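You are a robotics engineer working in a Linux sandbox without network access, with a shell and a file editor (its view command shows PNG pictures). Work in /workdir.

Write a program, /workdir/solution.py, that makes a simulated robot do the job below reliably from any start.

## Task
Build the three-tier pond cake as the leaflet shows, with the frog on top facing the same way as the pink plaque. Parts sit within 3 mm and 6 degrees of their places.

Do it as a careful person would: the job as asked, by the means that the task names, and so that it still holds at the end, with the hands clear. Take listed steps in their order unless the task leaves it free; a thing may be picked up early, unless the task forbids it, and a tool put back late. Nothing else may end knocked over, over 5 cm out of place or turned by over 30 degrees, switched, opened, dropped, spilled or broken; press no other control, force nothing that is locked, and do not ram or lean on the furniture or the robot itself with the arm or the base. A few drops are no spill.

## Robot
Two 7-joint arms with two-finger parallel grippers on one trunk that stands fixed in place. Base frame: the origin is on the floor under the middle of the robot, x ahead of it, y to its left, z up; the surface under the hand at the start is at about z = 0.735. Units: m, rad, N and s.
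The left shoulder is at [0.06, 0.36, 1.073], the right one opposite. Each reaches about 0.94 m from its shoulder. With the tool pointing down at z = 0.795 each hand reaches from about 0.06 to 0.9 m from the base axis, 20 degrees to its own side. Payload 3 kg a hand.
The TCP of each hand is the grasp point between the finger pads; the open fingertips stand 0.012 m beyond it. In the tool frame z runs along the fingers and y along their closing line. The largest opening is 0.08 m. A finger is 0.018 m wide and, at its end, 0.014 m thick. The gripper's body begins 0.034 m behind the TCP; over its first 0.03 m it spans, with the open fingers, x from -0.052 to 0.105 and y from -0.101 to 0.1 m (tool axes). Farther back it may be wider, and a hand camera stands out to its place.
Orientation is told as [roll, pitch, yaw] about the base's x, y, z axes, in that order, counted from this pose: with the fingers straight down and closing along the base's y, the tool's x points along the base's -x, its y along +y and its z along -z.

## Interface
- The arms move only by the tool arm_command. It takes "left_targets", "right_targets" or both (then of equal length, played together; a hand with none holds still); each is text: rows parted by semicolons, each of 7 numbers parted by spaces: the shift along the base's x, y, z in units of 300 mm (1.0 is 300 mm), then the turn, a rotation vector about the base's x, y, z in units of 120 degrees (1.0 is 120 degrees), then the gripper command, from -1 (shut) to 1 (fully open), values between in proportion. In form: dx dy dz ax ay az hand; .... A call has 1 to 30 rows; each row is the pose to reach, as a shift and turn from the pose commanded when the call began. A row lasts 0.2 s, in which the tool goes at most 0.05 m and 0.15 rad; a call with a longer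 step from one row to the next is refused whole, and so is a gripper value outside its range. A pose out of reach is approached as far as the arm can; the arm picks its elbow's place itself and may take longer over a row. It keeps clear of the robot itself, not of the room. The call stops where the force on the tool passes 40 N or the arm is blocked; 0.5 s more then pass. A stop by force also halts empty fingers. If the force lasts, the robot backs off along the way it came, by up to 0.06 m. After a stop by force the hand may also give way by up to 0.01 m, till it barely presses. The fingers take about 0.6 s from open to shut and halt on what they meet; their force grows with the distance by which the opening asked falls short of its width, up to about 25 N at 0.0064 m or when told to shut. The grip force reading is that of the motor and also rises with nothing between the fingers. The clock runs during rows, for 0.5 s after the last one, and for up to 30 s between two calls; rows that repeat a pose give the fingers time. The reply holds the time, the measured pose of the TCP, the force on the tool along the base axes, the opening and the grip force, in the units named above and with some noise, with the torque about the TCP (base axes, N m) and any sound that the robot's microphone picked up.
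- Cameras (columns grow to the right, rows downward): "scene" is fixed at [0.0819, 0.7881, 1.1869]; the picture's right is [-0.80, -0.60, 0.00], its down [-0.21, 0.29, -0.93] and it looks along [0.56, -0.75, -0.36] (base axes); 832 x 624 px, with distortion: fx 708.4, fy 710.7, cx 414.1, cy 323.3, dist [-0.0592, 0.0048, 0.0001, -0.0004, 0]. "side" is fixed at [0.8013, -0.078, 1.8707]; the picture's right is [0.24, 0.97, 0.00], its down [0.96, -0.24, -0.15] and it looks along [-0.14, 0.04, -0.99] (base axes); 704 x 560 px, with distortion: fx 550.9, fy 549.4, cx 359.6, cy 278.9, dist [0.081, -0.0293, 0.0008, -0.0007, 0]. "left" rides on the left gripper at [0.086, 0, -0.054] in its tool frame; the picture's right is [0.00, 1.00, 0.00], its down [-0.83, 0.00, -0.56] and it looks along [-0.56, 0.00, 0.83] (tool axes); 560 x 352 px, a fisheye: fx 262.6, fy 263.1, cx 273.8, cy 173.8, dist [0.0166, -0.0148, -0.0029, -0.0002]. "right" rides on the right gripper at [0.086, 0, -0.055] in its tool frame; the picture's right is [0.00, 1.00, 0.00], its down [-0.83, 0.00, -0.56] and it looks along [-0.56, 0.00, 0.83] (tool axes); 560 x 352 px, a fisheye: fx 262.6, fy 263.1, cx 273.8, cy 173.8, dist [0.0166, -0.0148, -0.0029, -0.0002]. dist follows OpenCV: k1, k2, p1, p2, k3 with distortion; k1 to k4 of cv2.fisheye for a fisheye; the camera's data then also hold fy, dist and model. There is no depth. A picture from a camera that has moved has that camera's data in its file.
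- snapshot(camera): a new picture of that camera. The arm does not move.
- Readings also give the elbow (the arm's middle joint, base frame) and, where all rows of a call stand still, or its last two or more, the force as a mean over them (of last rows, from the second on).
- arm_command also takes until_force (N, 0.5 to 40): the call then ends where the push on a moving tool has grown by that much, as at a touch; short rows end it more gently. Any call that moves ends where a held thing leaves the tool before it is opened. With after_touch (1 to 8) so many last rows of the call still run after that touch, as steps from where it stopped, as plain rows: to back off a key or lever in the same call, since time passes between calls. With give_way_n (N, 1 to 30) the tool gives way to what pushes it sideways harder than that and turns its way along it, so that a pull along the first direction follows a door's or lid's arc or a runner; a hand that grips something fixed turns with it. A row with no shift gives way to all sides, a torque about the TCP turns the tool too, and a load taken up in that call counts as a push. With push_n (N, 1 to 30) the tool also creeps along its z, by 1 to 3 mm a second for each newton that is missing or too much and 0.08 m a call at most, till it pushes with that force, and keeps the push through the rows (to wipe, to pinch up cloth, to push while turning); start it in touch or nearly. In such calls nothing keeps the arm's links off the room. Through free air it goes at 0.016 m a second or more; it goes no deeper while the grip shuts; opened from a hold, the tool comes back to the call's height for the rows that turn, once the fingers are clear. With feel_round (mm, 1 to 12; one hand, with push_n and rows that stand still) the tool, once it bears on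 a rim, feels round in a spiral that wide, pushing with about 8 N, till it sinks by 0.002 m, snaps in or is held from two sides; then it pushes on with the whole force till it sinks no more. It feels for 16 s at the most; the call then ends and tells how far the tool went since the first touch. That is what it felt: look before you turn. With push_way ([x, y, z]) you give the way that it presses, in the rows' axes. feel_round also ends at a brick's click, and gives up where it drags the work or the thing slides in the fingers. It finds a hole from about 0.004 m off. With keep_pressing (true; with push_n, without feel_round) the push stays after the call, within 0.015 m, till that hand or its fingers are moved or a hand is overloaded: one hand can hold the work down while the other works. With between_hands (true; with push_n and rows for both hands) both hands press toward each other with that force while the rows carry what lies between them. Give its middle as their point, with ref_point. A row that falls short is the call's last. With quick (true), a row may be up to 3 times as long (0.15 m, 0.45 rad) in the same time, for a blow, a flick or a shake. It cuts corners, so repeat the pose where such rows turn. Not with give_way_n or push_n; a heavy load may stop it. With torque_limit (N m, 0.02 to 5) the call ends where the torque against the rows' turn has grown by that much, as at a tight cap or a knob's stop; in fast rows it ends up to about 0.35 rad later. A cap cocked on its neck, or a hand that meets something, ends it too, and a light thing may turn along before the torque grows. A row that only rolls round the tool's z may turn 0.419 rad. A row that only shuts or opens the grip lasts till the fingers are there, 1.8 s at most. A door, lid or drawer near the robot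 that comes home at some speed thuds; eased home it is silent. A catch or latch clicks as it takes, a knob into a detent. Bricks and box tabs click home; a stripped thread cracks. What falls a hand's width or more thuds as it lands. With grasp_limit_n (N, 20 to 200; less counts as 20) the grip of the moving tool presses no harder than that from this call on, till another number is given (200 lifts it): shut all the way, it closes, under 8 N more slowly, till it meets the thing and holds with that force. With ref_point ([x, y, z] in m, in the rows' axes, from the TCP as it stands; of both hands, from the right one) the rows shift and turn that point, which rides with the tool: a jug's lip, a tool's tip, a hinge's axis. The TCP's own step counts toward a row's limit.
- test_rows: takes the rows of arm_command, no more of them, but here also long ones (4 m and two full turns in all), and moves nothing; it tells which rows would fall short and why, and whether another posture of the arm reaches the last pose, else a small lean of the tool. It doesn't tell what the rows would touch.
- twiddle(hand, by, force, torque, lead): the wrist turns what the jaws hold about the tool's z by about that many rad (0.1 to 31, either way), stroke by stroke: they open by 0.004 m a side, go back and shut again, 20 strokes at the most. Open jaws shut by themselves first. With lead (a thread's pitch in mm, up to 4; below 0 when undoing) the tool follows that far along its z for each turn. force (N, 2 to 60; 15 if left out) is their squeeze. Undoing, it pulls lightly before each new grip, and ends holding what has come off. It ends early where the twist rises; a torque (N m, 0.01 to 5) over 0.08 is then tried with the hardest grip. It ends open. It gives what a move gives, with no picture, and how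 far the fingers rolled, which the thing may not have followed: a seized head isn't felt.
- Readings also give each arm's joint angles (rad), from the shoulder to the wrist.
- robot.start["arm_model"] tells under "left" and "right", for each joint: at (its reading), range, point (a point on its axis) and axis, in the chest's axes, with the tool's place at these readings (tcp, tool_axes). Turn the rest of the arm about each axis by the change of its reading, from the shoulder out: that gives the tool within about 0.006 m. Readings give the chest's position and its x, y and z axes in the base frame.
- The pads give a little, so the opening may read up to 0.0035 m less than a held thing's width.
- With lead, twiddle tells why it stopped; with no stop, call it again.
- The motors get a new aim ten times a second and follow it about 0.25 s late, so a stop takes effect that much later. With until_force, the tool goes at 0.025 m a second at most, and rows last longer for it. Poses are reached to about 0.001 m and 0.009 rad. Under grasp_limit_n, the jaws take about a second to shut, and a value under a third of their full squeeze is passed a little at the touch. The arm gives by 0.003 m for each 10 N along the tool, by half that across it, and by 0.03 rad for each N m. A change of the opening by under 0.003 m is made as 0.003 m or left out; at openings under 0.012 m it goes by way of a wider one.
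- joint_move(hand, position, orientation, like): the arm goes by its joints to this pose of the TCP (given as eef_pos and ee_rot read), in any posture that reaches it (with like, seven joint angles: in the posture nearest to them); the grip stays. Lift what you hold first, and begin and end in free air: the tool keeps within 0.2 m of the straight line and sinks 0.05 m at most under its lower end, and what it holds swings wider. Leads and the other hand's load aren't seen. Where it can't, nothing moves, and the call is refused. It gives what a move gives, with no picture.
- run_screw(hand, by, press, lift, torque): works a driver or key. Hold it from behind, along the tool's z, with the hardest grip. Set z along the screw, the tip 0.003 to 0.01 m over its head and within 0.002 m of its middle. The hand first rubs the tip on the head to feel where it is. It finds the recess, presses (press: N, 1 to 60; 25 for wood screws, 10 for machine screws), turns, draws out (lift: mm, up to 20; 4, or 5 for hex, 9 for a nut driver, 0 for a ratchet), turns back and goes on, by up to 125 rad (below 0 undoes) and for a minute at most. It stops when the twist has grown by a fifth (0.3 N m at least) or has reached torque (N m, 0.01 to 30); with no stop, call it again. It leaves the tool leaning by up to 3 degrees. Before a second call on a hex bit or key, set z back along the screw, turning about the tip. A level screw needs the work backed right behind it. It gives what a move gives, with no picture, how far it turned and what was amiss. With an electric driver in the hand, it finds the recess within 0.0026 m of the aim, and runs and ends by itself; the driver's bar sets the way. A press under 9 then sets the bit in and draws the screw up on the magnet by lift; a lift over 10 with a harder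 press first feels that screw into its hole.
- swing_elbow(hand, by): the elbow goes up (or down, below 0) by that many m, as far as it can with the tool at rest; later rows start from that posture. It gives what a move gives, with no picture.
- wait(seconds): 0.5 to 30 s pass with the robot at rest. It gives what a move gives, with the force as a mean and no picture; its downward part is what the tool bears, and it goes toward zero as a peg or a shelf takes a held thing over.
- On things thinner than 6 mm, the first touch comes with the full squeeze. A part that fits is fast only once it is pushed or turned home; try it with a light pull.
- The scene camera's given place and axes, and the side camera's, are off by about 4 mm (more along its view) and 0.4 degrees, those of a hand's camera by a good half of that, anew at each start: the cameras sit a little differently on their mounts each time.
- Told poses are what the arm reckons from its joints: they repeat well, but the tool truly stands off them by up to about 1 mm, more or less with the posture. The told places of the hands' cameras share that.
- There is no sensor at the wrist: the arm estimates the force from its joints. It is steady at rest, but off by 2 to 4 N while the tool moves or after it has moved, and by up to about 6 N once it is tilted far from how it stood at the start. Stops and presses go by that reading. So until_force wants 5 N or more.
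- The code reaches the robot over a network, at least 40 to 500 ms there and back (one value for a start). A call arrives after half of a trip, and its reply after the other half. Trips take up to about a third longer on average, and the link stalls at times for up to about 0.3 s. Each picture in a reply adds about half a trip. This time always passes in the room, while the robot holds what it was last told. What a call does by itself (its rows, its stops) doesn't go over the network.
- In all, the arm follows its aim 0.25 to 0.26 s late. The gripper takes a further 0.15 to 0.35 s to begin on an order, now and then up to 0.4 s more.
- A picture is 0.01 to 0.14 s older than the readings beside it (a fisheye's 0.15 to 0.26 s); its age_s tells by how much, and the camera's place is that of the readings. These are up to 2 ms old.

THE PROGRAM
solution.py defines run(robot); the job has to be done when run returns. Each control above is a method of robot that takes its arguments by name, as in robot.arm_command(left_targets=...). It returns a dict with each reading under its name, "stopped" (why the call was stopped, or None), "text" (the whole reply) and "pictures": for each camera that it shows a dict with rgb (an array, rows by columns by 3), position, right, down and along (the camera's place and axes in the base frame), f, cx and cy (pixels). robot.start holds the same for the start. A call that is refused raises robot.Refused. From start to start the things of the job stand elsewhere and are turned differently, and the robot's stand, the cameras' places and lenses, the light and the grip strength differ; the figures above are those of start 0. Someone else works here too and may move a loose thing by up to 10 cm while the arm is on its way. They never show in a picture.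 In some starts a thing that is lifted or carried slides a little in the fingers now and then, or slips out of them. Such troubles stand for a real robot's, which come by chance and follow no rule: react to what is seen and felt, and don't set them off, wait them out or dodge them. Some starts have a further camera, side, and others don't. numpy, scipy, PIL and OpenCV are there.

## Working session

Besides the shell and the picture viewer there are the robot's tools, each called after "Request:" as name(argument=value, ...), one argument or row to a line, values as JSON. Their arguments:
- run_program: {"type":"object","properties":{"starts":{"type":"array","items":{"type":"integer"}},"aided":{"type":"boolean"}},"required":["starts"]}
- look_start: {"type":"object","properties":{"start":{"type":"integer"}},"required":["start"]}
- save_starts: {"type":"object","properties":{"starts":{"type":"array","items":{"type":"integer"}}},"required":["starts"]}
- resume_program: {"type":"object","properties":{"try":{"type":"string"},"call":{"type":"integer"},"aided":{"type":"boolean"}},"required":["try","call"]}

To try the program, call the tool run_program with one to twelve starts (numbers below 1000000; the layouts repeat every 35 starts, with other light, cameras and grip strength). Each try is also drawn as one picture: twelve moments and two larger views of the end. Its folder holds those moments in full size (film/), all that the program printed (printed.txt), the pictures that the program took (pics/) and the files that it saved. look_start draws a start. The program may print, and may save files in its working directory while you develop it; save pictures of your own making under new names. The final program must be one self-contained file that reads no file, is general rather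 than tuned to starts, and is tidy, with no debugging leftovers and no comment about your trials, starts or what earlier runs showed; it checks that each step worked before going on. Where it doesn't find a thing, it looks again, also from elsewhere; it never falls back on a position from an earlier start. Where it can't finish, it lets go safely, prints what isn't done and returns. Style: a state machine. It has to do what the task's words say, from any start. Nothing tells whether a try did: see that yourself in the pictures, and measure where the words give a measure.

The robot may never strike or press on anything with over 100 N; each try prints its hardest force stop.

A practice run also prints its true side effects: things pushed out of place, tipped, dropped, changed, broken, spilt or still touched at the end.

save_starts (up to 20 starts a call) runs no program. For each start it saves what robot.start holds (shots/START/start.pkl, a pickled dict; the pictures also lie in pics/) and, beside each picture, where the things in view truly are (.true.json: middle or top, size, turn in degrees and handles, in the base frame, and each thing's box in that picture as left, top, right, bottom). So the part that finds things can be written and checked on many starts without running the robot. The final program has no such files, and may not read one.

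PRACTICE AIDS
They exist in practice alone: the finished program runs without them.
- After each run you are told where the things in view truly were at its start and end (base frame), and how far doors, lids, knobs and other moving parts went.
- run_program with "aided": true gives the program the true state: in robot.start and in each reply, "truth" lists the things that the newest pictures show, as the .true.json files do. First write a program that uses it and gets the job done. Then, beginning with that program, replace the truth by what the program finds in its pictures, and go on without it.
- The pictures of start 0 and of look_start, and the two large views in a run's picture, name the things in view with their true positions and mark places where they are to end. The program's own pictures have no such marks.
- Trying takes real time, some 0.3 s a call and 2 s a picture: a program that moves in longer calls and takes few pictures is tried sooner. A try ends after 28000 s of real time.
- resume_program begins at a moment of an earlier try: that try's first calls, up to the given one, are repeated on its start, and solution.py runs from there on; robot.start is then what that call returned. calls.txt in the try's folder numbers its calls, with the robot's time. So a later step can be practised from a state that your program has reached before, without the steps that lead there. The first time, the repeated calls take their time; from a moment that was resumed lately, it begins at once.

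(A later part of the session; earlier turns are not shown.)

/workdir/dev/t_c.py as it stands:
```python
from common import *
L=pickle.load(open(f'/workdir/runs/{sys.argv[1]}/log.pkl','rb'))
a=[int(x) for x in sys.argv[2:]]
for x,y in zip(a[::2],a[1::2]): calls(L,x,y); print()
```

```bash
cd /workdir && export OPENBLAS_NUM_THREADS=1; cat dev/tr.sh; W=150 dev/tr.sh 024_start149 525 575; cd dev; python t_c.py 024_start149 530 562
```

```text
#!/bin/bash
# usage: tr.sh run first last  -> the trace between these calls
awk -v a=$2 -v b=$3 '/^\[/{n=substr($1,2)+0} n>=a&&n<=b' /workdir/runs/$1/trace.txt | sed 's/\.0\b//g; s/, / /g; s/ cpu[0-9]*//; s/^ *//; s/ax \[0 0 1\] //; s/ lean 0 spin -\?0//' | cut -c1-${W:-150}
[538 t823] plan 
[538 t823] approach pink lily left cost 0.4 [502.6 -184.4 735] yaw 80 tilt -0/-0 -> [89 0]
confirm pink lily q 0.73 shown 1.00 d [-0.5 0.2 -0] foot [-0.5 0.2 -0]
identify pink lily at [503 -184 735] from 164 v[542] q 0.73 [502.1 -184.2 735] yaw 80
[542 t859] grasp 
confirm pink lily q 0.80 shown 0.95 d [-0.1 -0.1 0] foot [-0.1 -0.1 0]
opening 26.4
[545 t865] carry 
[547 t867] align 
find_in_hand q 0.76 shown 0.71 d [-0.2 0 -0] foot [-0.1 0 -0] lean 0.1 spin -0
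refit large cake True d [0.7 0.2 0] foot [0.7 0.2 0] q 0.92 shown 0.57
find_in_hand q 0.73 shown 0.72 d [-0.1 0.1 -0] foot [-0.1 0.1 -0] lean 0.2 spin 0
refit large cake True d [0.3 -0.1 0] foot [0.3 -0.1 0] q 0.78 shown 0.54
[552 t874] insert 
left -0.1 pecks 0
[554 t879] release 
[556 t882] verify 
refit large cake True d [-0 -0 0] foot [-0 -0 0] q 0.80 shown 0.53
confirm pink lily q 0.69 shown 0.99 d [-0.5 -0.1 -0] foot [-0.5 -0.1 -0]
[557 t882] plan 
[557 t882] approach yellow lily right cost 0.5 [501.5 -428.6 735] yaw -118 tilt -12/-12 -> [57 -68]
lacks white lily [500.7 -328.7 735] yaw 148 v561
The white lily is not where it should be.
[561 t892] survey 
identify pink lily at [501 -331 735] from 153 v[567] q 0.52 [524.9 -349.8 748.5] ax [-0.69 0.73 0] yaw 43
identify white lily at [549 -491 735] from 154 v[571] q 0.00 
identify white lily at [569 -363 735] from 186 v[567] q 0.09 [555 -356.1 735] yaw -1
identify white lily at [637 -471 756] from 186 v[571] q 0.19 [644.7 -499.1 767] ax [-0.74 0.67 0] yaw -132
identify white lily at [625 -481 756] from 176 v[571] q 0.18 [645.3 -498.4 767] ax [-0.76 0.65 0] yaw 49
identify white lily at [625 -481 756] from 153 v[575] q 0.14 [584.9 -495.2 767] ax [0.7 0.71 -0] yaw 136
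identify white lily at [681 -503 735] from 192 v[575] q 0.00 
identify white lily at [745 -351 756] from 154 v[578] q 0.15 [745.6 -363.2 766.9] ax [0.59 0.81 0] yaw 144
identify white lily at [537 -451 735] from 158 v[571] q 0.00 
identify white lily at [573 -475 735] from 164 v[571] q 0.14 [598 -484.1 746] ax [-0.65 0.76 -0] yaw 41
identify white lily at [785 -351 735] from 185 v[578] q 0.07 [771.2 -352.3 735] yaw -22
identify white lily at [753 -375 756] from 163 v[578] q 0.05 [793.1 -362.4 767] ax [-0.99 -0.14 0] yaw 99
identify white lily at [793 -375 737] from 193 v[578] q 0.07 [793 -359.7 772] ax [0 0 -1] yaw -164
identify white lily at [589 -531 735] from 172 v[571] q 0.00 
identify white lily at [557 -531 735] from 159 v[571] q 0.00 
identify white lily at [661 -487 735] from 180 v[575] q 0.00 
identify white lily at [693 -527 735] from 206 v[575] q 0.00 
identify white lily at [509 -455 735] from 153 v[571] q 0.03 [497.5 -451.4 772] ax [0 -0 -1] yaw -163
identify white lily at [485 -439 735] from 173 v[581] q 0.00 
identify white lily at [573 -503 735] from 162 v[571] q 0.00 
identify white lily at [709 -507 735] from 204 v[575] q 0.00 
identify white lily at [729 -555 735] from 175 v[584] q 0.07 [733.4 -539 735] yaw -50
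identify white lily at [489 -287 735] from 160 v[567] q 0.11 [484.6 -282.3 735] yaw 119
identify white lily at [501 -235 735] from 154 v[588] q 0.00 
identify white lily at [485 -335 735] from 149 v[567] q 0.08 [466.1 -326.6 746] ax [0.82 -0.57 -0] yaw -125
identify white lily at [609 -19 806] from 153 v[592] q 0.03 [596.1 25.1 817] ax [0.48 -0.87 -0] yaw -151
identify white lily at [525 -427 735] from 165 v[571] q 0.06 [523.9 -434.7 746.1] ax [-0.44 0.9 -0] yaw 26
identify white lily at [705 -515 735] from 185 v[584] q 0.00 
identify white lily at [565 -535 735] from 173 v[610] q 0.02 [554.9 -533.7 772] ax [0 -0 -1] yaw -109
identify white lily at [569 -367 735] from 187 v[567] q 0.09 [555 -356.1 735] yaw -1
identify white lily at [809 -371 735] from 173 v[613] q 0.16 [808.6 -343.1 746] ax [-0.79 -0.61 0] yaw 128
identify white lily at [565 -475 735] from 178 v[575] q 0.05 [546.2 -485.8 772] ax [0 -0 -1] yaw -95
identify white lily at [765 -351 756] from 150 v[613] q 0.14 [750.2 -350.9 767] ax [0.86 -0.5 -0] yaw 60
identify white lily at [833 -383 735] from 153 v[617] q 0.00 
identify white lily at [549 193 737] from 159 v[622] q 0.23 [523.3 225.3 746] ax [0.68 -0.73 0] yaw 43
identify white lily at [605 177 735] from 187 v[622] q 0.05 [603.8 194.2 735] yaw -39
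identify white lily at [593 213 756] from 161 v[622] q 0.06 [608.1 200.1 772] ax [0 0 -1] yaw 159
identify white lily at [913 -83 735] from 174 v[626] q 0.22 [903 -85.8 746] ax [0.64 -0.77 -0] yaw -140
identify white lily at [489 -443 735] from 175 v[581] q 0.00 
identify white lily at [541 -487 735] from 152 v[571] q 0.00 
identify white lily at [781 -371 737] from 166 v[613] q 0.09 [775.5 -356.9 735] yaw 68
identify white lily at [505 -311 735] from 157 v[567] q 0.00 
identify white lily at [589 -523 735] from 183 v[610] q 0.07 [591.2 -482.5 746] ax [-0.05 -1 -0] yaw 177
identify white lily at [733 -515 735] from 183 v[584] q 0.03 [725.7 -506.1 772] ax [0 0 -1] yaw -119
identify white lily at [737 -139 806] from 153 v[630] q 0.00 
identify white lily at [805 205 790] from 159 v[634] q 0.08 [793 214.1 827] ax [0 -0 -1] yaw -91
identify P white lily at [545 201 737] from 157 v[622] q 0.26 [524.2 224 733.3] ax [0.7 -0.6 0.38] yaw -56
identify P white lily at [543 208 737] from 157 v[622 638] q 0.23 [525.1 223.7 728.9] ax [0.69 -0.59 0.42] yaw -48
identify P white lily at [543 208 737] from 156 v[642 622 638] q 0.17 [527.9 222.8 727.9] ax [0.56 -0.57 0.61] yaw -131
identify P white lily at [781 -367 737] from 166 v[613 617 578] q 0.07 [770 -335.2 748] ax [0.38 -0.92 0] yaw -157
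identify P white lily at [565 -475 735] from 178 v[575] q 0.05 [546.2 -485.8 772] ax [0 -0 -1] yaw -95
identify P white lily at [565 -535 735] from 173 v[610] q 0.02 [554.9 -533.7 772] ax [0 -0 -1] yaw -109
identify P white lily at [569 -367 735] from 187 v[567] q 0.09 [555 -356.1 735] yaw -1
identify P white lily at [733 -527 735] from 148 v[646 584] q 0.00 
identify P white lily at [809 -351 735] from 177 v[613] q 0.21 [802.6 -338.4 742.6] ax [-0.62 -0.77 0.16] yaw 141
identify P white lily at [786 -359 735] from 171 v[613 617 653] q 0.10 [810.7 -343.1 745.7] ax [-0.84 -0.53 -0.11] yaw -55
identify P white lily at [853 -499 735] from 153 v[657] q 0.17 [850.4 -524.1 736.2] ax [0.7 0.66 0.27] yaw -124
identify P white lily at [869 -507 735] from 149 v[657 661] q 0.16 [849.7 -521 741.5] ax [0.76 0.61 0.25] yaw -51
identify P white lily at [489 -443 735] from 175 v[581 567 610] q 0.00 [479.2 -430.3 772] ax [0 0 -1] yaw 114
identify P white lily at [577 -391 735] from 196 v[567 571] q 0.05 [603.2 -370.6 757.1] ax [-0.56 -0.7 -0.44] yaw 58
identify P white lily at [521 -423 735] from 167 v[571] q 0.09 [523.9 -434.7 746.1] ax [-0.44 0.9 -0] yaw 25
identify P white lily at [833 -343 735] from 192 v[653] q 0.00 
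identify P white lily at [541 -487 735] from 152 v[571 610 575] q 0.00 
identify P white lily at [921 -99 735] from 174 v[626] q 0.27 [905.2 -90.4 735.3] ax [0.63 -0.67 0.38] yaw 37
identify P white lily at [589 -523 735] from 183 v[610 575 650] q 0.02 [578.2 -534.3 772] ax [0 0 -1] yaw -119
identify P white lily at [857 373 735] from 160 v[670] q 0.00 
identify white lily at [541 205 737] from 156 v[622] q 0.23 [522.7 224.9 746] ax [0.7 -0.72 -0] yaw 44
identify white lily at [541 206 737] from 156 v[622] q 0.21 [522.4 225 748] ax [0.69 -0.72 -0] yaw 44
identify white lily at [541 206 737] from 156 v[697] q 0.17 [517.4 218.1 746] ax [0.97 -0.24 -0] yaw -104
identify white lily at [701 -527 735] from 168 v[650] q 0.00 
identify white lily at [777 -363 737] from 167 v[613] q 0.17 [814.2 -351.1 746] ax [-0.92 -0.39 -0] yaw 113
identify white lily at [790 -361 737] from 169 v[613] q 0.11 [775.2 -357.1 735] yaw 67
identify white lily at [790 -361 737] from 153 v[701] q 0.21 [811.2 -380.7 748.1] ax [-0.86 0.5 -0] yaw 60
identify white lily at [565 -503 735] from 159 v[571] q 0.00 
identify white lily at [569 -367 735] from 187 v[567] q 0.09 [555 -356.1 735] yaw -1
identify white lily at [721 -511 735] from 151 v[646] q 0.00 
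identify white lily at [601 213 735] from 158 v[697] q 0.12 [599.6 222.3 735] yaw -116
identify white lily at [465 253 735] from 169 v[697] q 0.11 [455.4 274.5 746] ax [0.33 -0.94 -0] yaw -161
identify white lily at [497 -447 735] from 156 v[571] q 0.00 
identify white lily at [585 -523 735] from 169 v[571] q 0.00 
identify white lily at [521 -423 735] from 167 v[571] q 0.09 [523.9 -434.7 746.1] ax [-0.44 0.9 -0] yaw 25
identify white lily at [545 -487 735] from 153 v[571] q 0.00 
identify white lily at [809 -371 735] from 163 v[701] q 0.08 [846.3 -397.6 746] ax [-0.77 0.64 -0] yaw 51
identify white lily at [833 -343 735] from 192 v[653] q 0.00 
identify P white lily at [701 -527 735] from 168 v[650 584] q 0.00 
identify P white lily at [545 205 737] from 156 v[697 622 642] q 0.16 [520.3 223.5 738.2] ax [0.84 -0.5 0.21] yaw -120
identify P white lily at [543 210 737] from 153 v[697 642 705] q 0.14 [520.2 219.5 733.7] ax [0.85 -0.34 0.39] yaw -106
identify P white lily at [777 -359 737] from 151 v[701 613 653] q 0.16 [810.9 -345.6 745.6] ax [-0.9 -0.43 0.02] yaw 114
identify P white lily at [787 -357 737] from 152 v[701 709 613] q 0.15 [812.2 -346.3 746] ax [-0.85 -0.52 -0] yaw -58
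identify P white lily at [790 -360 737] from 152 v[709 701 712] q 0.13 [809.8 -342.6 746] ax [-0.79 -0.61 0] yaw -52
identify P white lily at [565 -503 735] from 159 v[571 610 575] q 0.11 [589.3 -494.1 741.8] ax [0.46 0.54 0.71] yaw 37
identify P white lily at [601 213 735] from 147 v[705 697 642] q 0.16 [641.2 217.2 743.6] ax [-0.97 -0.23 0.02] yaw 104
identify P white lily at [615 211 735] from 159 v[716 697 642] q 0.14 [640.7 220.4 736.2] ax [-0.9 -0.3 0.3] yaw 91
identify P white lily at [569 -367 735] from 187 v[567] q 0.09 [555 -356.1 735] yaw -1
identify P white lily at [721 -511 735] from 151 v[646] q 0.00 
identify P white lily at [465 253 735] from 169 v[697 642 705] q 0.11 [479.6 211.9 732.8] ax [-0.63 0.45 0.63] yaw -144
identify P white lily at [497 -447 735] from 156 v[571 581 610] q 0.02 [515.7 -445 772] ax [0 -0 -1] yaw -174
identify P white lily at [585 -523 735] from 169 v[571 610 575] q 0.00 
identify P white lily at [521 -423 735] from 167 v[571] q 0.09 [523.9 -434.7 746.1] ax [-0.44 0.9 -0] yaw 25
identify P white lily at [545 -487 735] from 153 v[571 610] q 0.07 [596 -483.9 747.6] ax [-0.69 0.72 0.11] yaw 51
identify P white lily at [809 -371 735] from 149 v[709 701 613] q 0.14 [812.1 -347.8 746] ax [-0.93 -0.37 0] yaw 112
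identify P white lily at [465 217 735] from 179 v[697 642 705] q 0.11 [471.3 202 728.9] ax [-0.67 0.53 0.53] yaw 54
identify white lily at [701 -527 735] from 168 v[650] q 0.00 
identify white lily at [777 -363 737] from 150 v[712] q 0.08 [771 -354.1 735] yaw -0
identify white lily at [605 213 735] from 147 v[705] q 0.22 [636.5 226.1 746.3] ax [-0.86 -0.51 -0.01] yaw 117
identify white lily at [614 213 735] from 148 v[705] q 0.23 [636.4 226.4 746.3] ax [-0.86 -0.51 -0.01] yaw 117
identify white lily at [614 213 735] from 159 v[812] q 0.24 [636.1 222.5 746] ax [-0.77 -0.64 0] yaw 130
identify white lily at [565 -475 735] from 178 v[575] q 0.05 [546.2 -485.8 772] ax [0 -0 -1] yaw -95
identify white lily at [565 -503 735] from 159 v[571] q 0.00 
identify white lily at [721 -511 735] from 151 v[646] q 0.00 
identify white lily at [497 -447 735] from 156 v[571] q 0.00 
identify white lily at [545 205 737] from 156 v[697] q 0.13 [516.4 215.1 748] ax [0.99 -0.12 -0] yaw -97
identify white lily at [585 -519 735] from 182 v[610] q 0.00 
identify white lily at [569 -367 735] from 187 v[567] q 0.09 [555 -356.1 735] yaw -1
identify white lily at [517 -419 735] from 173 v[817] q 0.00 
identify P white lily at [701 -527 735] from 168 v[650 584] q 0.00 
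identify P white lily at [777 -363 737] from 150 v[712 701 709] q 0.13 [809.5 -342.3 742.6] ax [-0.8 -0.6 0.04] yaw -103
identify P white lily at [565 -475 735] from 178 v[575 731] q 0.03 [545.1 -486.3 772] ax [0 0 -1] yaw -92
identify P white lily at [605 213 735] from 147 v[705 716 812] q 0.14 [637.1 224.7 739.2] ax [-0.79 -0.59 0.17] yaw -89
identify P white lily at [565 -503 735] from 159 v[571 610 731] q 0.14 [590.7 -493.5 740.5] ax [0.41 0.51 0.76] yaw 18
identify P white lily at [721 -511 735] from 151 v[646] q 0.00 
identify P white lily at [569 -371 735] from 187 v[567 817 731] q 0.02 [566.1 -337.7 746] ax [0.48 -0.88 -0] yaw -151
identify P white lily at [497 -447 735] from 156 v[571 581 731] q 0.00 
identify P white lily at [585 -519 735] from 182 v[610 575 731] q 0.02 [576.9 -531.1 772] ax [0 -0 -1] yaw 123
identify P white lily at [545 205 737] from 156 v[697 622 705] q 0.14 [522.4 220.1 730.8] ax [0.79 -0.39 0.47] yaw 46
530 wait survey r 1 {} t813.8 [ 400.1 -359.8 1120.3] [0.003 0.002 0.   ] F [ 0.9  0.4 -0.5] o80.0 
531 snap left ('survey', 'pink lily')
532 joint survey l 1 {} t816.0 [823.1 332.7 869.3] [ 0.004  0.262 -2.354] F [ 0.8  0.6 -0.4] o80.0 
533 arm_c survey l 2 {} t817.0 [823.  332.7 838.8] [ 0.004  0.26  -2.356] F [0.3 1.6 0.5] o80.0 
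534 snap left ('survey', 'pink lily')
535 arm_c survey l 3 {} t818.6 [822.5 332.3 898.7] [ 0.004  0.26  -2.356] F [ 0.4  0.2 -0.6] o80.0 
536 joint survey l 1 {} t821.4 [538.2 354.1 899.1] [ 2.000e-03  2.000e-03 -2.616e+00] F [ 0.3 -0.4 -0.2] o80.0 
537 arm_c survey l 3 {} t822.6 [538.6 354.2 849.5] [ 2.000e-03  2.000e-03 -2.616e+00] F [ 0.7 -0.4 -0.6] o80.0 
538 snap left ('survey', 'pink lily')
539 joint approach l 1 {} t853.9 [ 502.7 -184.3  844.7] [ 0.004  0.002 -0.101] F [ 1.4  0.4 -1.2] o80.0 
540 arm_c approach l 3 {} t857.7 [ 502.6 -184.4  844.7] [ 0.003  0.002 -0.103] F [ 1.4  0.5 -1.2] o38.0 
541 arm_c approach l 2 {} t858.8 [ 502.4 -184.5  814.8] [ 0.003  0.002 -0.103] F [-0.2 -0.2 -0.6] o38.0 
542 snap left ('approach', 'pink lily')
543 arm_c grasp l 10 {'until_force': 9} t862.4 [ 501.8 -184.4  770. ] [ 0.003  0.002 -0.103] F [-0.1  1.  -0.3] o38.0 
544 snap left ('grasp', 'pink lily')
545 arm_c grasp l 3 {} t864.8 [ 501.7 -184.4  770.1] [ 0.003  0.002 -0.103] F [-0.2  1.  -0.3] o26.4 
546 arm_c carry l 2 {} t866.0 [ 502.  -184.4  800.4] [ 0.003  0.002 -0.103] F [ 0.2 -0.2 -1.4] o26.4 
547 joint carry l 1 {} t867.3 [595.4 -79.6 915.5] [0.004 0.002 0.07 ] F [0.3 0.4 0.1] o26.4 
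548 wait align r 1 {} t868.5 [ 400.1 -359.9 1120.3] [0.003 0.002 0.   ] F [-0.3 -0.3  0.2] o80.0 
549 snap left ('align', 'pink lily')
550 arm_c align l 2 {} t870.4 [596.1 -79.4 913.2] [0.004 0.002 0.07 ] F [0.2 0.3 0.1] o26.4 
551 arm_c align l 14 {'until_force': 9} t873.9 [596.6 -79.7 846.2] [0.004 0.002 0.07 ] F [ 0.3 -0.1 -0.3] o26.4 
552 snap left ('align', 'pink lily')
553 arm_c insert l 2 {} t875.7 [596.6 -79.5 845.4] [0.004 0.002 0.07 ] F [ 0.4 -0.4 -0.5] o26.4 
554 arm_c insert l 11 {'until_force': 6} t878.6 [596.1 -80.  826. ] [0.002 0.002 0.07 ] F [-1.2 -0.2  2.7] o26.4 
555 arm_c release l 3 {} t880.2 [596.8 -80.3 824.1] [0.002 0.002 0.07 ] F [-0.1 -0.3 -0.3] o39.4 
556 arm_c release l 4 {} t881.7 [596.8 -80.5 869.4] [0.002 0.002 0.07 ] F [ 1.7  0.5 -1.8] o39.4 
557 snap left ('verify', 'pink lily')
558 joint approach l 1 {} t885.8 [ 379.8  500.  1120.1] [-0.002 -0.003  0.   ] F [-0.6 -0.3 -1.5] o39.4 
559 joint approach r 1 {} t888.3 [ 501.2 -428.7  815.5] [ 0.002  0.211 -0.154] F [2.3 1.  1.7] o80.0 
560 arm_c approach r 3 {} t891.5 [ 501.1 -428.7  815.5] [ 0.     0.211 -0.154] F [2.2 0.9 1.6] o40.3 
561 snap right ('approach', 'yellow lily')
```

```bash
cd /workdir && export OPENBLAS_NUM_THREADS=1; cd dev; cat t_peck.py; python t_peck.py 024; cat t_s.py
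```

```text
import re,glob,sys,collections
for f in sorted(glob.glob('/workdir/runs/%s*/trace.txt'%sys.argv[1])):
    out=[];
    for l in open(f):
        m=re.match(r'\[(\d+) .*?\] (\w+) (.*)',l)
        if m and m[2]=='approach':
            k=re.match(r'(.*?) (left|right) .*tilt (\S+)',m[3]); cur=f"{m[1]}:{k[1]} {k[2][0]} {k[3]}"; lefts=[]
        if m and m[2] in('release','recover') and lefts and (len(lefts)>1 or lefts[-1]>2.5): out.append(f"{cur} {lefts}"); lefts=[]
        m=re.match(r'\s+left (\S+) pecks',l)
        if m: lefts.append(round(float(m[1])))
    print(f.split('/')[-2],'; '.join(out))
024_start140 
024_start141 446:white lily r -0/-0 [21, 21, 21, 2]
024_start142 
024_start144 
024_start145 
024_start147 77:pillar l -36/-36 [21, 21, 22, 21, 20, 20, 21, 20, 20, 21, 21, 21]; 77:pillar l -36/-36 [21, 21, 20, 20, 20, 20, 20, 21, 20, 20, 21, 20]; 77:pillar l -36/-36 [21, 0]
024_start148 251:pink lily r -24/-24 [21, 20, 20, 21, 20, 21, 20, 21, 21, 20, 21, 20]; 251:pink lily r -24/-24 [21, 21, 21, 21, 20, 21, 20, 21, 21, 2]
024_start149 
from common import *
V,L=run_views(sys.argv[1])
if len(sys.argv)==2:
    print(' '.join(f"{c}:{v.tag[0][:3]}{'' if not v.tag[1] else '-'+v.tag[1][0]+v.tag[1].split()[-1][0]}" for c,v in V.items())); sys.exit()
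ims=[]
half=int(os.environ.get('H',50)); sc=int(os.environ.get('S',4))
for a in sys.argv[2:]:
    v=V[int(a)]; p=v.part
    items=[(p.kind.shape,p.pose)]
    if v.tag[0] in('align','verify'): items+=[(t.kind.shape,t.pose,(0,0,255)) for t in v.things if t is not p and gap(t.middle,p.middle)<0.12]
    ims.append(draw(v,items,p.middle,half,sc,text=f'{a} {v.tag}'))
sheet(ims,'tmp.png',int(os.environ.get('C',3)))
```

```bash
cd /workdir && export OPENBLAS_NUM_THREADS=1; W=150 dev/tr.sh 024_start149 262 300 | grep -v "^identify" ; cd dev; python t_c.py 024_start149 274 296
```

```text
[263 t433] carry 
[266 t439] align 
find_in_hand q 1.05 shown 0.62 d [0.1 -0.1 0.2] foot [0.1 -0.2 0.2] lean 0.3 spin -1
refit large cake True d [0.4 -0 0] foot [0.4 -0 0] q 0.88 shown 0.22
find_in_hand q 1.16 shown 0.62 d [-0 0 -0] foot [-0 -0 -0] lean 0.1 spin -0
[271 t446] insert 
left 0 pecks 0
[273 t450] release 
[275 t453] verify 
confirm pink lily q 0.75 shown 0.91 d [-0.2 -0.1 -0] foot [-0.2 -0.1 -0] lean 0 spin 1
[276 t453] plan 
[276 t453] approach pink lily right cost 0.8 [491.4 -479.1 735] yaw 20 tilt -0/-0 -> [89 0]
confirm pink lily q 0.69 shown 1.00 d [-0.1 0.1 -0] foot [-0.1 0.1 -0]
[280 t462] grasp 
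confirm pink lily q 0.77 shown 0.96 d [-0.2 -0.5 -0] foot [-0.2 -0.5 -0]
opening 26.1
[284 t469] carry 
Setback: the right arm did not get there: stopped (right hand): the held thing left the tool; the commanded pose is now the measured one
[286 t472] recover 
The pink lily is not where it should be.
[289 t477] relocate 
refit large cake True d [-0.7 -0.2 0] foot [-0.7 -0.2 0] q 1.19 shown 0.58
[292 t481] survey 
274 arm_c release l 3 {} t451.8 [701.9  11.5 823.9] [-0.003 -1.145 -1.831] F [-1.  -3.3  1.4] o38.9 
275 arm_c release l 4 {} t453.3 [701.8  11.9 869.1] [-1.000e-03 -1.143e+00 -1.831e+00] F [-0.6 -3.3  2.1] o38.9 
276 snap left ('verify', 'pink lily')
277 joint approach l 1 {} t458.0 [ 380.   499.4 1119.8] [ 0.001 -0.001  0.002] F [ 0.7  0.6 -1.6] o38.9 
278 joint approach r 1 {} t460.4 [ 491.4 -478.8  815. ] [0.002 0.002 0.773] F [-0.8  0.2  0.8] o25.5 
279 arm_c approach r 3 {} t462.1 [ 491.5 -478.8  814.8] [0.002 0.002 0.776] F [-1.   0.4  0.9] o39.4 
280 snap right ('approach', 'pink lily')
281 arm_c grasp r 10 {'until_force': 9} t465.8 [ 491.1 -479.6  769.9] [0.002 0.002 0.776] F [-0.3 -1.5  0.7] o39.4 
282 arm_c grasp r 2 {} t466.9 [ 491.  -479.6  769.9] [0.002 0.002 0.776] F [-0.2 -1.6  0.9] o39.4 
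283 snap right ('grasp', 'pink lily')
284 arm_c grasp r 3 {} t469.3 [ 491.  -479.6  769.8] [0.002 0.002 0.776] F [-0.2 -1.5  0.9] o26.1 
285 arm_c carry r 3 {} t470.6 [ 491.1 -479.5  830.2] [0.002 0.002 0.775] F [ 0.6  1.4 -0.6] o26.1 
286 joint carry r 1 {} t472.4 [ 587.7 -301.7  867.4] [0.01  0.003 0.614] F [-1.4  3.2  0. ] o15.1 stopped (right hand): the held thing left the tool; the commanded pose is now the measured one
287 wait recover r 1 {} t473.5 [ 587.7 -309.5  866. ] [0.002 0.011 0.607] F [-0.5  0.4  0. ] o0.0 
288 arm_c recover r 3 {} t475.4 [ 587.7 -309.6  866. ] [0.002 0.011 0.607] F [-0.5  0.4  0.1] o38.9 
289 arm_c recover r 5 {} t477.1 [ 587.3 -309.6  925.8] [0.002 0.011 0.607] F [-1.4  0.  -0.2] o38.9 
290 joint relocate r 1 {} t479.2 [ 660.   -85.8 1059.1] [ 0.004 -0.002  0.262] F [ 0.1 -1.7 -0.2] o38.9 
291 arm_c relocate r 3 {} t481.1 [ 660.   -86.1 1059.2] [ 0.004 -0.002  0.262] F [ 0.1 -1.7 -0.2] o80.0 
292 snap right ('relocate', 'pink lily')
293 joint survey r 1 {} t483.7 [ 591.4 -308.1  904.9] [ 0.005 -0.005  0.262] F [0.5 0.1 1.7] o80.0 
294 wait survey r 1 {} t484.8 [ 591.8 -308.3  904.9] [ 0.003 -0.002  0.262] F [ 0.8 -0.5  0.9] o80.0 
295 snap right ('survey', 'pink lily')
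```

```bash
cd /workdir && export OPENBLAS_NUM_THREADS=1; W=150 dev/tr.sh 024_start147 77 245 | grep -v "^\[.*insert\|^left" | head -90 ; cd dev; python t_c.py 024_start147 80 104
```

```text
[77 t134] plan 
[77 t134] approach pillar left cost 4.3 [945.9 319.1 735] yaw 0 tilt -36/-36 -> [-30 -30]
confirm pillar q 1.18 shown 1.00 d [-0.8 -0.7 0] foot [-0.8 -0.7 0]
identify pillar at [946 319 735] from 192 v[81] q 1.18 [945.1 318.3 735] yaw 0
[81 t145] grasp 
confirm pillar q 1.18 shown 1.00 d [-0.1 -0 0] foot [-0.1 -0 0]
opening 19.3
[86 t152] carry 
[92 t165] align 
find_in_hand q 1.14 shown 0.67 d [-2.3 8.3 -0.4] foot [-6.3 24.6 3.5] lean 26.3 spin -1
refit large cake True d [-0.2 -1.2 0] foot [-0.2 -1.2 0] q 1.38 shown 0.90
find_in_hand q 1.15 shown 0.64 d [-0.1 -0 -0] foot [-0 -0.1 -0] lean 0.1 spin -0
refit large cake True d [0 -0.2 0] foot [0 -0.2 0] q 1.39 shown 0.56
[101 t175] align 
find_in_hand q 1.15 shown 0.65 d [0.1 0 -6.8] foot [0.1 -0 -6.8] lean 0.1 spin -0
refit large cake True d [0.1 -0 0] foot [0.1 -0 0] q 1.42 shown 0.57
find_in_hand q 1.12 shown 0.65 d [-0 -0 0] foot [-0 -0.1 0] lean 0.1 spin -0
refit large cake True d [0 -0.1 0] foot [0 -0.1 0] q 1.44 shown 0.56
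[127 t204] align 
find_in_hand q 1.03 shown 0.67 d [0.1 0 -7.7] foot [0.1 -0 -7.7] lean 0.1 spin -0
refit large cake True d [0 0.2 0] foot [0 0.2 0] q 1.37 shown 0.58
find_in_hand q 1.07 shown 0.67 d [-0 -0 0] foot [0 -0.1 0] lean 0.1 spin -0
refit large cake True d [-0 0.1 0] foot [-0 0.1 0] q 1.39 shown 0.57
Setback: the pillar does not go into its seat
[144 t223] recover 
[146 t226] relocate 
refit large cake True d [0.9 -0.1 0] foot [0.9 -0.1 0] q 1.03 shown 1.00
[155 t237] replan 
[155 t237] carry 
[156 t241] align 
find_in_hand q 0.82 shown 0.65 d [0.4 0.1 -8.7] foot [0.4 0.1 -8.7] lean 0.1 spin -0
refit large cake True d [-0.2 -0.6 0] foot [-0.2 -0.6 0] q 1.38 shown 0.32
find_in_hand q 0.81 shown 0.65 d [0 -0 -0] foot [0 0 -0] lean 0.1 spin -0
refit large cake True d [-0 0.3 0] foot [-0 0.3 0] q 1.40 shown 0.35
[166 t251] align 
find_in_hand q 0.82 shown 0.65 d [0.1 -0 -7.6] foot [0.1 -0 -7.6] lean 0.1 spin -0
refit large cake True d [0.1 -0.1 0] foot [0.1 -0.1 0] q 1.36 shown 0.36
find_in_hand q 0.79 shown 0.65 d [0 0 0] foot [0.1 0 0] lean 0.1 spin -0
refit large cake True d [-0.3 -0 0] foot [-0.3 -0 0] q 1.42 shown 0.35
[191 t280] align 
find_in_hand q 0.79 shown 0.67 d [-0 0 -7.7] foot [0 0 -7.7] lean 0.1 spin -0
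refit large cake True d [-0 0.1 0] foot [-0 0.1 0] q 1.40 shown 0.41
find_in_hand q 0.76 shown 0.67 d [0 0 0] foot [0.1 0 0] lean 0.1 spin -0
refit large cake True d [0.1 -0.3 0] foot [0.1 -0.3 0] q 1.39 shown 0.35
Setback: the pillar does not go into its seat
[208 t299] recover 
[210 t302] relocate 
refit large cake True d [0.7 0.2 0] foot [0.7 0.2 0] q 1.03 shown 1.00
[213 t306] replan 
[213 t306] carry 
[216 t315] align 
find_in_hand q 0.87 shown 0.67 d [0.1 -0.1 -7.4] foot [0.1 -0.1 -7.4] lean 0.1 spin -0
refit racks True d [0 0 0] foot [0 0 0] q 0.27 shown 0.06
find_in_hand q 0.92 shown 0.67 d [0 -0 0] foot [0 -0.1 0] lean 0.1 spin -0
refit racks True d [0 0 0] foot [0 0 0] q -0.03 shown 0.05
[226 t326] align 
find_in_hand q 0.90 shown 0.67 d [-0 0 -8.2] foot [-0 -0 -8.2] lean 0.1 spin -0
refit racks True d [0 0 0] foot [0 0 0] q -0.38 shown 0.06
find_in_hand q 0.88 shown 0.67 d [0 -0 0] foot [0 -0.1 0] lean 0.1 spin -0
refit racks True d [0 0 0] foot [0 0 0] q -0.04 shown 0.05
[232 t332] release 
[234 t335] plan 
[234 t335] approach pillar left cost 0.2 [681 125.8 735] yaw -0 tilt -0/-0 -> [30 -30]
confirm pillar q 0.80 shown 1.00 d [-0.3 -1.3 -0] foot [-0.3 -1.3 -0]
identify pillar at [681 126 735] from 164 v[238] q 0.80 [680.7 124.5 735] yaw -0
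[238 t342] grasp 
confirm pillar q 1.11 shown 0.94 d [0.9 0 0] foot [0.9 0 0]
opening 19.8
[243 t349] carry 
80 arm_c approach l 3 {} t145.4 [943.2 317.9 833.8] [ 2.000e-03  6.290e-01 -2.925e+00] F [ 0.5 -0.7 -0.9] o31.9 
81 snap left ('approach', 'pillar')
82 arm_c grasp l 2 {} t146.7 [942.3 317.4 833.4] [ 2.000e-03  6.290e-01 -2.925e+00] F [-0.1 -0.9 -0.7] o31.9 
83 arm_c grasp l 10 {'until_force': 9} t149.3 [942.  317.1 789.2] [ 2.000e-03  6.290e-01 -2.925e+00] F [ 1.1 -0.1 -0.6] o31.9 
84 arm_c grasp l 2 {} t150.3 [942.  317.2 789.2] [ 2.000e-03  6.290e-01 -2.925e+00] F [ 1.1  0.  -0.6] o31.9 
85 snap left ('grasp', 'pillar')
86 arm_c grasp l 3 {} t152.3 [942.  317.1 789.2] [ 2.000e-03  6.290e-01 -2.925e+00] F [ 1.1 -0.1 -0.6] o19.3 
87 arm_c carry l 2 {} t153.3 [942.4 316.3 814.1] [ 2.000e-03  6.300e-01 -2.925e+00] F [ 1.8 -1.3  0. ] o19.3 
88 joint carry l 1 {} t156.4 [908.  203.1 923.3] [ 0.485 -0.117 -1.523] F [ 0.8 -1.2 -0.9] o18.9 
89 joint_move {'hand': 'left', 'position': [0.7619085856596273, -0.056060588415256574, 0.92911316352363], 'orientation': [0.0002286999590950245, 0.628480455195112, 1.802560008769653], 'like': [0.4770319174062275, 0.8477505426897142, 0.0, 1.2832913314563539, 0.7471498912303759, 0.7168297473549456, 1.7756242769645016]} {'refused': 'it found no way there; nothing moved'}
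90 joint carry l 1 {} t160.4 [845.9  70.1 921.1] [-0.407 -0.262  0.208] F [ 1.6 -0.7 -1. ] o18.7 
91 joint carry l 1 {} t163.5 [762.4 -56.7 929.5] [-0.005  0.63   1.793] F [-0.3 -1.8  0.1] o18.7 
92 arm_c carry l 3 {} t164.7 [762.4 -56.  883.5] [-0.005  0.63   1.801] F [ 0.9 -3.3 -0.3] o18.7 
93 snap left ('align', 'pillar')
94 arm_c align l 5 {} t166.7 [761.9 -58.  881.1] [-0.007  1.089  1.773] F [ 0.4 -3.1  0.1] o18.7 
95 arm_c align l 3 {'until_force': 9} t167.8 [762.  -58.2 865.9] [-0.005  1.089  1.775] F [-0.3 -3.2  0.2] o18.7 
96 arm_c align l 2 {} t168.8 [762.  -58.1 866.1] [-0.007  1.089  1.773] F [-0.3 -3.2  0.1] o18.7 
97 snap left ('align', 'pillar')
98 arm_c insert l 2 {} t170.2 [762.1 -58.1 865.2] [-0.007  1.089  1.773] F [ 0.3 -2.9 -0.2] o18.7 
99 arm_c insert l 11 {'until_force': 6} t172.5 [762.7 -58.3 855.5] [-0.007  1.089  1.773] F [ 1.5 -3.2  1. ] o18.7 stopped in row 9 (left hand): the force on the tool changed by as much as was asked; the commanded pose now lies on the row's line, as far along as the tool got
100 arm_c insert l 6 {'until_force': 6} t173.8 [762.8 -58.1 855.4] [-0.007  1.089  1.773] F [ 1.8 -3.2  1.4] o18.7 stopped in row 3 (left hand): the force on the tool changed by as much as was asked; the commanded pose now lies on the row's line, as far along as the tool got
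101 arm_c insert l 2 {} t174.7 [763.1 -58.3 860.6] [-0.005  1.088  1.773] F [ 1.2 -3.2 -1. ] o18.7 
102 snap left ('align', 'pillar')
103 arm_c align l 2 {} t176.1 [762.8 -58.4 865.7] [-0.007  1.087  1.773] F [ 1.1 -3.2  0.9] o18.7 
```

```bash
cd /workdir && export OPENBLAS_NUM_THREADS=1; cd dev; H=70 S=3 python t_s.py 024_start147 93 97 102; cp ../pics/tmp.png ../pics/tmp1.png; cd ..; W=150 dev/tr.sh 024_start148 251 400 | grep -v "^\[.*insert\|^left\|^identify" | head -60 ; cd dev; python t_c.py 024_start148 256 280 | cut -c1-170; cd ..;  W=150 dev/tr.sh 024_start149 292 300 | head -8
```

```text
[251 t420] plan 
[251 t420] approach pink lily right cost 0.6 [525.9 -308.2 735] yaw -91 tilt -24/-24 -> [-15 88]
confirm pink lily q 0.42 shown 1.00 d [0.2 0.2 0] foot [0.2 0.2 0]
[255 t428] grasp 
confirm pink lily q 0.70 shown 0.95 d [-0.1 -0.1 0] foot [-0.1 -0.1 0]
opening 26.6
[258 t434] carry 
[260 t438] align 
find_in_hand q 0.25 shown 0.71 d [-0.1 0.8 -0] foot [-0.2 0.9 -0] lean 0.2 spin -1
refit large cake True d [-0.4 0 0] foot [-0.4 0 0] q 1.28 shown 0.39
find_in_hand q 0.40 shown 0.78 d [-1.4 -1.8 -6] foot [-8.6 7.9 -3.2] lean 26.1 spin 11
refit large cake True d [0.5 -0.4 0] foot [0.5 -0.4 0] q 1.35 shown 0.29
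find_in_hand q 0.45 shown 0.73 d [-1.5 4.4 3.9] foot [1.7 -5.8 6] lean 22.8 spin 1
refit large cake True d [-0.1 0.2 0] foot [-0.1 0.2 0] q 0.99 shown 0.19
find_in_hand q 0.44 shown 0.73 d [0 0 0] foot [0.2 -0 0] lean 0.4 spin 0
refit large cake True d [-0.1 -0.1 0] foot [-0.1 -0.1 0] q 1.34 shown 0.31
[273 t459] align 
find_in_hand q 0.45 shown 0.74 d [0.1 -0 0] foot [0.3 -0.1 0] lean 0.4 spin 0
refit large cake True d [0.1 0.1 0] foot [0.1 0.1 0] q 1.35 shown 0.31
[295 t486] align 
find_in_hand q 0.45 shown 0.73 d [0.1 -0 0] foot [0.3 -0.2 0] lean 0.5 spin -1
refit large cake True d [-0.2 -0.2 0] foot [-0.2 -0.2 0] q 1.30 shown 0.32
find_in_hand q 0.48 shown 0.73 d [0.1 -0.1 0] foot [0.3 -0.2 0] lean 0.5 spin 0
refit large cake True d [0 0 0] foot [0 0 0] q 1.35 shown 0.31
Setback: the pink lily does not go into its seat
[310 t505] recover 
[312 t508] relocate 
refit large cake True d [-0.4 0.3 0] foot [-0.4 0.3 0] q 1.08 shown 0.57
[315 t511] replan 
[315 t511] carry 
[316 t514] align 
find_in_hand q 0.58 shown 0.72 d [-0.2 -0.1 -0] foot [-0.1 0.1 -0] lean 0.4 spin -0
refit large cake True d [0.4 -0.1 0] foot [0.4 -0.1 0] q 1.15 shown 0.48
find_in_hand q 0.61 shown 0.72 d [-0.1 -0 -0] foot [-0.1 0.1 -0] lean 0.3 spin 0
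refit large cake True d [0.1 0.1 0] foot [0.1 0.1 0] q 1.02 shown 0.42
[325 t527] align 
find_in_hand q 0.60 shown 0.72 d [-0 0.1 0] foot [-0.1 0.2 0] lean 0.4 spin 0
refit large cake True d [-0.2 0 0] foot [-0.2 0 0] q 0.92 shown 0.43
[347 t555] align 
find_in_hand q 0.62 shown 0.72 d [-0 0 0] foot [-0.1 0.2 0] lean 0.3 spin 0
refit large cake True d [0.2 0.1 0] foot [0.2 0.1 0] q 1.02 shown 0.42
find_in_hand q 0.65 shown 0.72 d [0 0.1 0] foot [0 0.2 0] lean 0.3 spin 0
refit large cake True d [-0.2 -0.4 0] foot [-0.2 -0.4 0] q 1.00 shown 0.42
[357 t569] release 
[359 t572] verify 
refit large cake True d [-0.3 -0.4 0] foot [-0.3 -0.4 0] q 1.06 shown 0.43
confirm pink lily q 0.56 shown 1.00 d [0.1 -0.1 0] foot [0.1 -0.1 0] lean 0 spin 2
[360 t572] plan 
[360 t572] approach pink lily right cost 0.4 [444 -89.5 735] yaw -103 tilt -12/-12 -> [-15 -88]
confirm pink lily q 0.59 shown 1.00 d [-0.4 -0.1 -0] foot [-0.4 -0.1 -0] lean 0 spin -1
[364 t578] grasp 
confirm pink lily q 0.77 shown 0.96 d [0.6 0 -0] foot [0.6 0 -0]
opening 26.4
[367 t585] carry 
[370 t590] align 
find_in_hand q 0.67 shown 0.74 d [-0.3 0.4 -0] foot [-0.2 0.2 -0] lean 0.4 spin 0
refit large cake True d [0.4 0 0] foot [0.4 0 0] q 1.32 shown 0.33
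find_in_hand q 0.66 shown 0.72 d [0.2 0.1 0] foot [0.1 0.1 0] lean 0.2 spin -10
refit large cake True d [-0.8 0.3 0] foot [-0.8 0.3 0] q 1.21 shown 0.18
[378 t602] release 
256 arm_c grasp r 9 {'until_force': 9} t431.1 [ 525.9 -308.   769.6] [0.    0.422 0.113] F [-0.1  0.4  0.4] o38.5 
257 snap right ('grasp', 'pink lily')
258 arm_c grasp r 3 {} t433.6 [ 525.9 -308.   769.8] [0.    0.421 0.113] F [-0.2  0.4  0.4] o26.6 
259 arm_c carry r 3 {} t435.0 [ 525.8 -307.9  830.2] [0.    0.421 0.113] F [ 0.9  0.8 -0.4] o26.6 
260 joint carry r 1 {} t437.8 [650.5 -67.9 915.1] [-0.003  0.424 -1.438] F [0.1 1.5 0.7] o26.2 
261 wait align r 1 {} t439.1 [650.5 -68.1 915.1] [-0.003  0.424 -1.436] F [0.3 1.4 0.7] o26.2 
262 snap right ('align', 'pink lily')
263 arm_c align r 2 {} t443.0 [650.5 -68.  912.1] [-0.003  0.424 -1.436] F [0.7 0.6 0.3] o26.2 
264 arm_c align r 14 {'until_force': 9} t446.6 [650.5 -67.5 846.1] [-0.002  0.424 -1.436] F [1.7 0.9 1.8] o26.2 
265 snap right ('align', 'pink lily')
266 arm_c align r 5 {} t451.2 [648.5 -61.4 850.1] [ 0.218  0.012 -1.346] F [1.1 0.7 0. ] o26.2 
267 snap right ('align', 'pink lily')
268 arm_c align r 5 {} t453.8 [650.5 -68.6 847.5] [ 0.18   0.412 -1.362] F [2.8 0.2 0.4] o26.2 
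269 arm_c align r 2 {} t454.9 [650.4 -68.4 846.5] [ 0.18   0.412 -1.362] F [2.8 0.3 0.7] o26.2 
270 snap right ('align', 'pink lily')
271 arm_c insert r 2 {} t456.7 [650.6 -68.3 845.4] [ 0.18   0.412 -1.362] F [3.  0.7 0.4] o26.2 
272 arm_c insert r 11 {'until_force': 6} t458.1 [650.5 -68.6 842.2] [ 0.18   0.412 -1.362] F [2.6 0.7 0.6] o26.2 stopped in row 4 (right hand): the force on the tool chan
273 arm_c insert r 2 {} t459.2 [650.4 -68.3 847.1] [ 0.18   0.412 -1.362] F [2.  1.2 1.1] o26.2 
274 snap right ('align', 'pink lily')
275 arm_c insert r 2 {} t461.1 [650.7 -68.3 845.2] [ 0.166  0.415 -1.367] F [1.5 1.2 1.8] o26.2 
276 arm_c insert r 11 {'until_force': 6} t462.5 [650.3 -68.3 842.2] [ 0.166  0.415 -1.367] F [2.5 1.7 2.3] o26.2 stopped in row 4 (right hand): the force on the tool chan
277 arm_c insert r 2 {} t463.6 [650.4 -68.2 846.7] [ 0.166  0.415 -1.367] F [2.1 2.3 1.2] o26.2 
278 arm_c insert r 2 {} t464.8 [650.3 -66.6 845.8] [ 0.166  0.415 -1.367] F [2.2 2.4 0.7] o26.2 
279 arm_c insert r 11 {'until_force': 6} t466.2 [650.3 -66.6 842.1] [ 0.166  0.415 -1.367] F [2.  1.8 1.4] o26.2 stopped in row 4 (right hand): the force on the tool chan

[292 t481] survey 
identify pink lily at [517 -331 735] from 173 v[298] q 0.00 
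identify pink lily at [509 -307 735] from 170 v[298] q 0.00 
identify pink lily at [497 -347 735] from 170 v[298] q 0.00 
identify pink lily at [485 -331 735] from 166 v[298] q 0.00 
identify pink lily at [505 -307 735] from 169 v[298] q 0.00 
identify P pink lily at [485 -331 735] from 166 v[298] q 0.00 
identify P pink lily at [505 -307 735] from 169 v[298 295] q 0.00 
```

View /workdir/pics/tmp1.png

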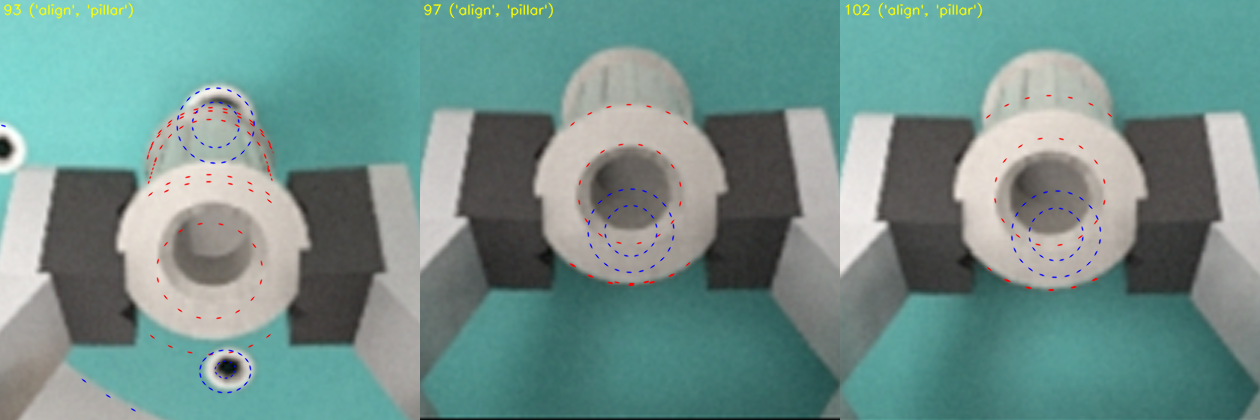

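```bash
cd /workdir && export OPENBLAS_NUM_THREADS=1; cd dev; H=70 S=3 python t_s.py 024_start148 257 262 265 267 270 318; cat t_fih.py; cat trace.py | head -70
```

```text
import glob,re,collections,sys
import numpy as np
Q=collections.defaultdict(list)
for f in sorted(glob.glob('/workdir/runs/0[12]*/trace.txt')+glob.glob('/workdir/runs/0[12]*/*/trace.txt')):
    run=f.split('/')[3]
    if run[:3]<sys.argv[1]: continue
    kind=None
    for l in open(f):
        m=re.match(r'\[(\d+) t\d+ cpu\d+\] (\w+) ?(.*)',l)
        if m:
            call=m[1]
            if m[2]=='approach': kind=re.match(r'(.*?) (left|right)',m[3])[1]
        m=re.search(r'find_in_hand q ([-\d.]+) shown ([\d.]+) (.*)',l)
        if m: Q[kind].append((float(m[1]),run,call,m[2],m[3]))
for k,v in Q.items():
    v.sort(); q=np.array([x[0] for x in v])
    print(k,len(v),np.percentile(q,[1,5,25,50]).round(2))
    for x in v[:5]: print('    ',x)


# ---- development only: prints what the states measure
_T0 = [0]
_now = lambda job: next((l[2]["t"] for l in reversed(job.robot.log) if "t" in l[2]), 0)
import time as _tm
import builtins as _bi
_TRACE = open("trace.txt", "w", buffering=1)
_LAST = [""]


def print(*a):
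    _bi.print(*a, file=_TRACE)
    if str(a[0])[:1] == "[":
        _LAST[0] = str(a[0]).split()[0][1:]
    elif str(a[0])[:1] != " ":
        _bi.print(_LAST[0], *a)


def _fmt(pose):
    return f"{np.round(pose[:3, 3] * 1000, 1).tolist()} ax {np.round(pose[:3, 2], 2).tolist()} yaw {yaw_of(pose) / DEG:.0f}"


def _wrap_state(name):
    inner = getattr(Job, name)

    def state(self):
        self.robot.tag = (name, self.move and self.move.part.kind.name)
        extra = ""
        if name == "approach":
            m = self.move
            extra = (f"{m.part.kind.name} {m.hand} cost {m.cost:.1f} {_fmt(m.part.pose)} tilt {np.degrees(np.arcsin(-m.pick[2, 0])):.0f}"
                     f"/{np.degrees(np.arcsin(-m.place[2, 0])):.0f} -> {m.seat and np.round(m.seat.place[:2, 3] * 1000).tolist()}")
        print(f"[{len(self.robot.log) - 1} t{_now(self):.0f} cpu{_tm.process_time():.0f}] {name} {extra}")
        try:
            return inner(self)
        finally:
            if name == "insert" and self.grip is not None:
                print(f"    left {((self.arm.tool @ self.grip)[2, 3] - self.world.seat_pose(self.move.seat)[2, 3]) * 1000:.1f} pecks {self.pecks}")
            if name == "grasp":
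                print(f"    opening {self.arm.opening * 1000:.1f}")
            if name in ("survey", "calibrate") and self.world:
                import pickle
                pickle.dump(([(t.kind.name, t.pose) for t in self.world.things()], {h: a.camera for h, a in self.arms.items()}), open(f"world_{len(self.robot.log)}.pkl", "wb"))
    state.__name__ = name
    setattr(Job, name, state)


for _n in "orient calibrate survey plan approach grasp carry align insert put_down release verify recover relocate replan inspect finish".split():
    _wrap_state(_n)
_CALL = [None]


def _spy(owner, name, text):
    inner = getattr(owner, name) if owner else globals()[name]

    def spy(*a, **k):
        before = text(None, *a, **k)
        r = inner(*a, **k)
        print("   ", name, text((r, before), *a, **k))
        return r
    setattr(owner, name, spy) if owner else globals().__setitem__(name, spy)


def _d(a, b, kind):
    A, B = Thing(kind, a), Thing(kind, b)
    return f"d {np.round((A.middle - B.middle) * 1000, 1).tolist()} foot {np.round((a - b)[:3, 3] * 1000, 1).tolist()} lean {np.degrees(np.arccos(np.clip(a[:3, 2] @ b[:3, 2], -1, 1))):.1f} spin {yaw_of(np.linalg.inv(b) @ a) / DEG:.0f}"


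_spy(World, "confirm", lambda r, w, v, part, reach: r and f"{part.kind.name} q {r[0].quality:.2f} shown {r[0].shown:.2f} {_d(r[0].pose, part.pose, part.kind)}")
```

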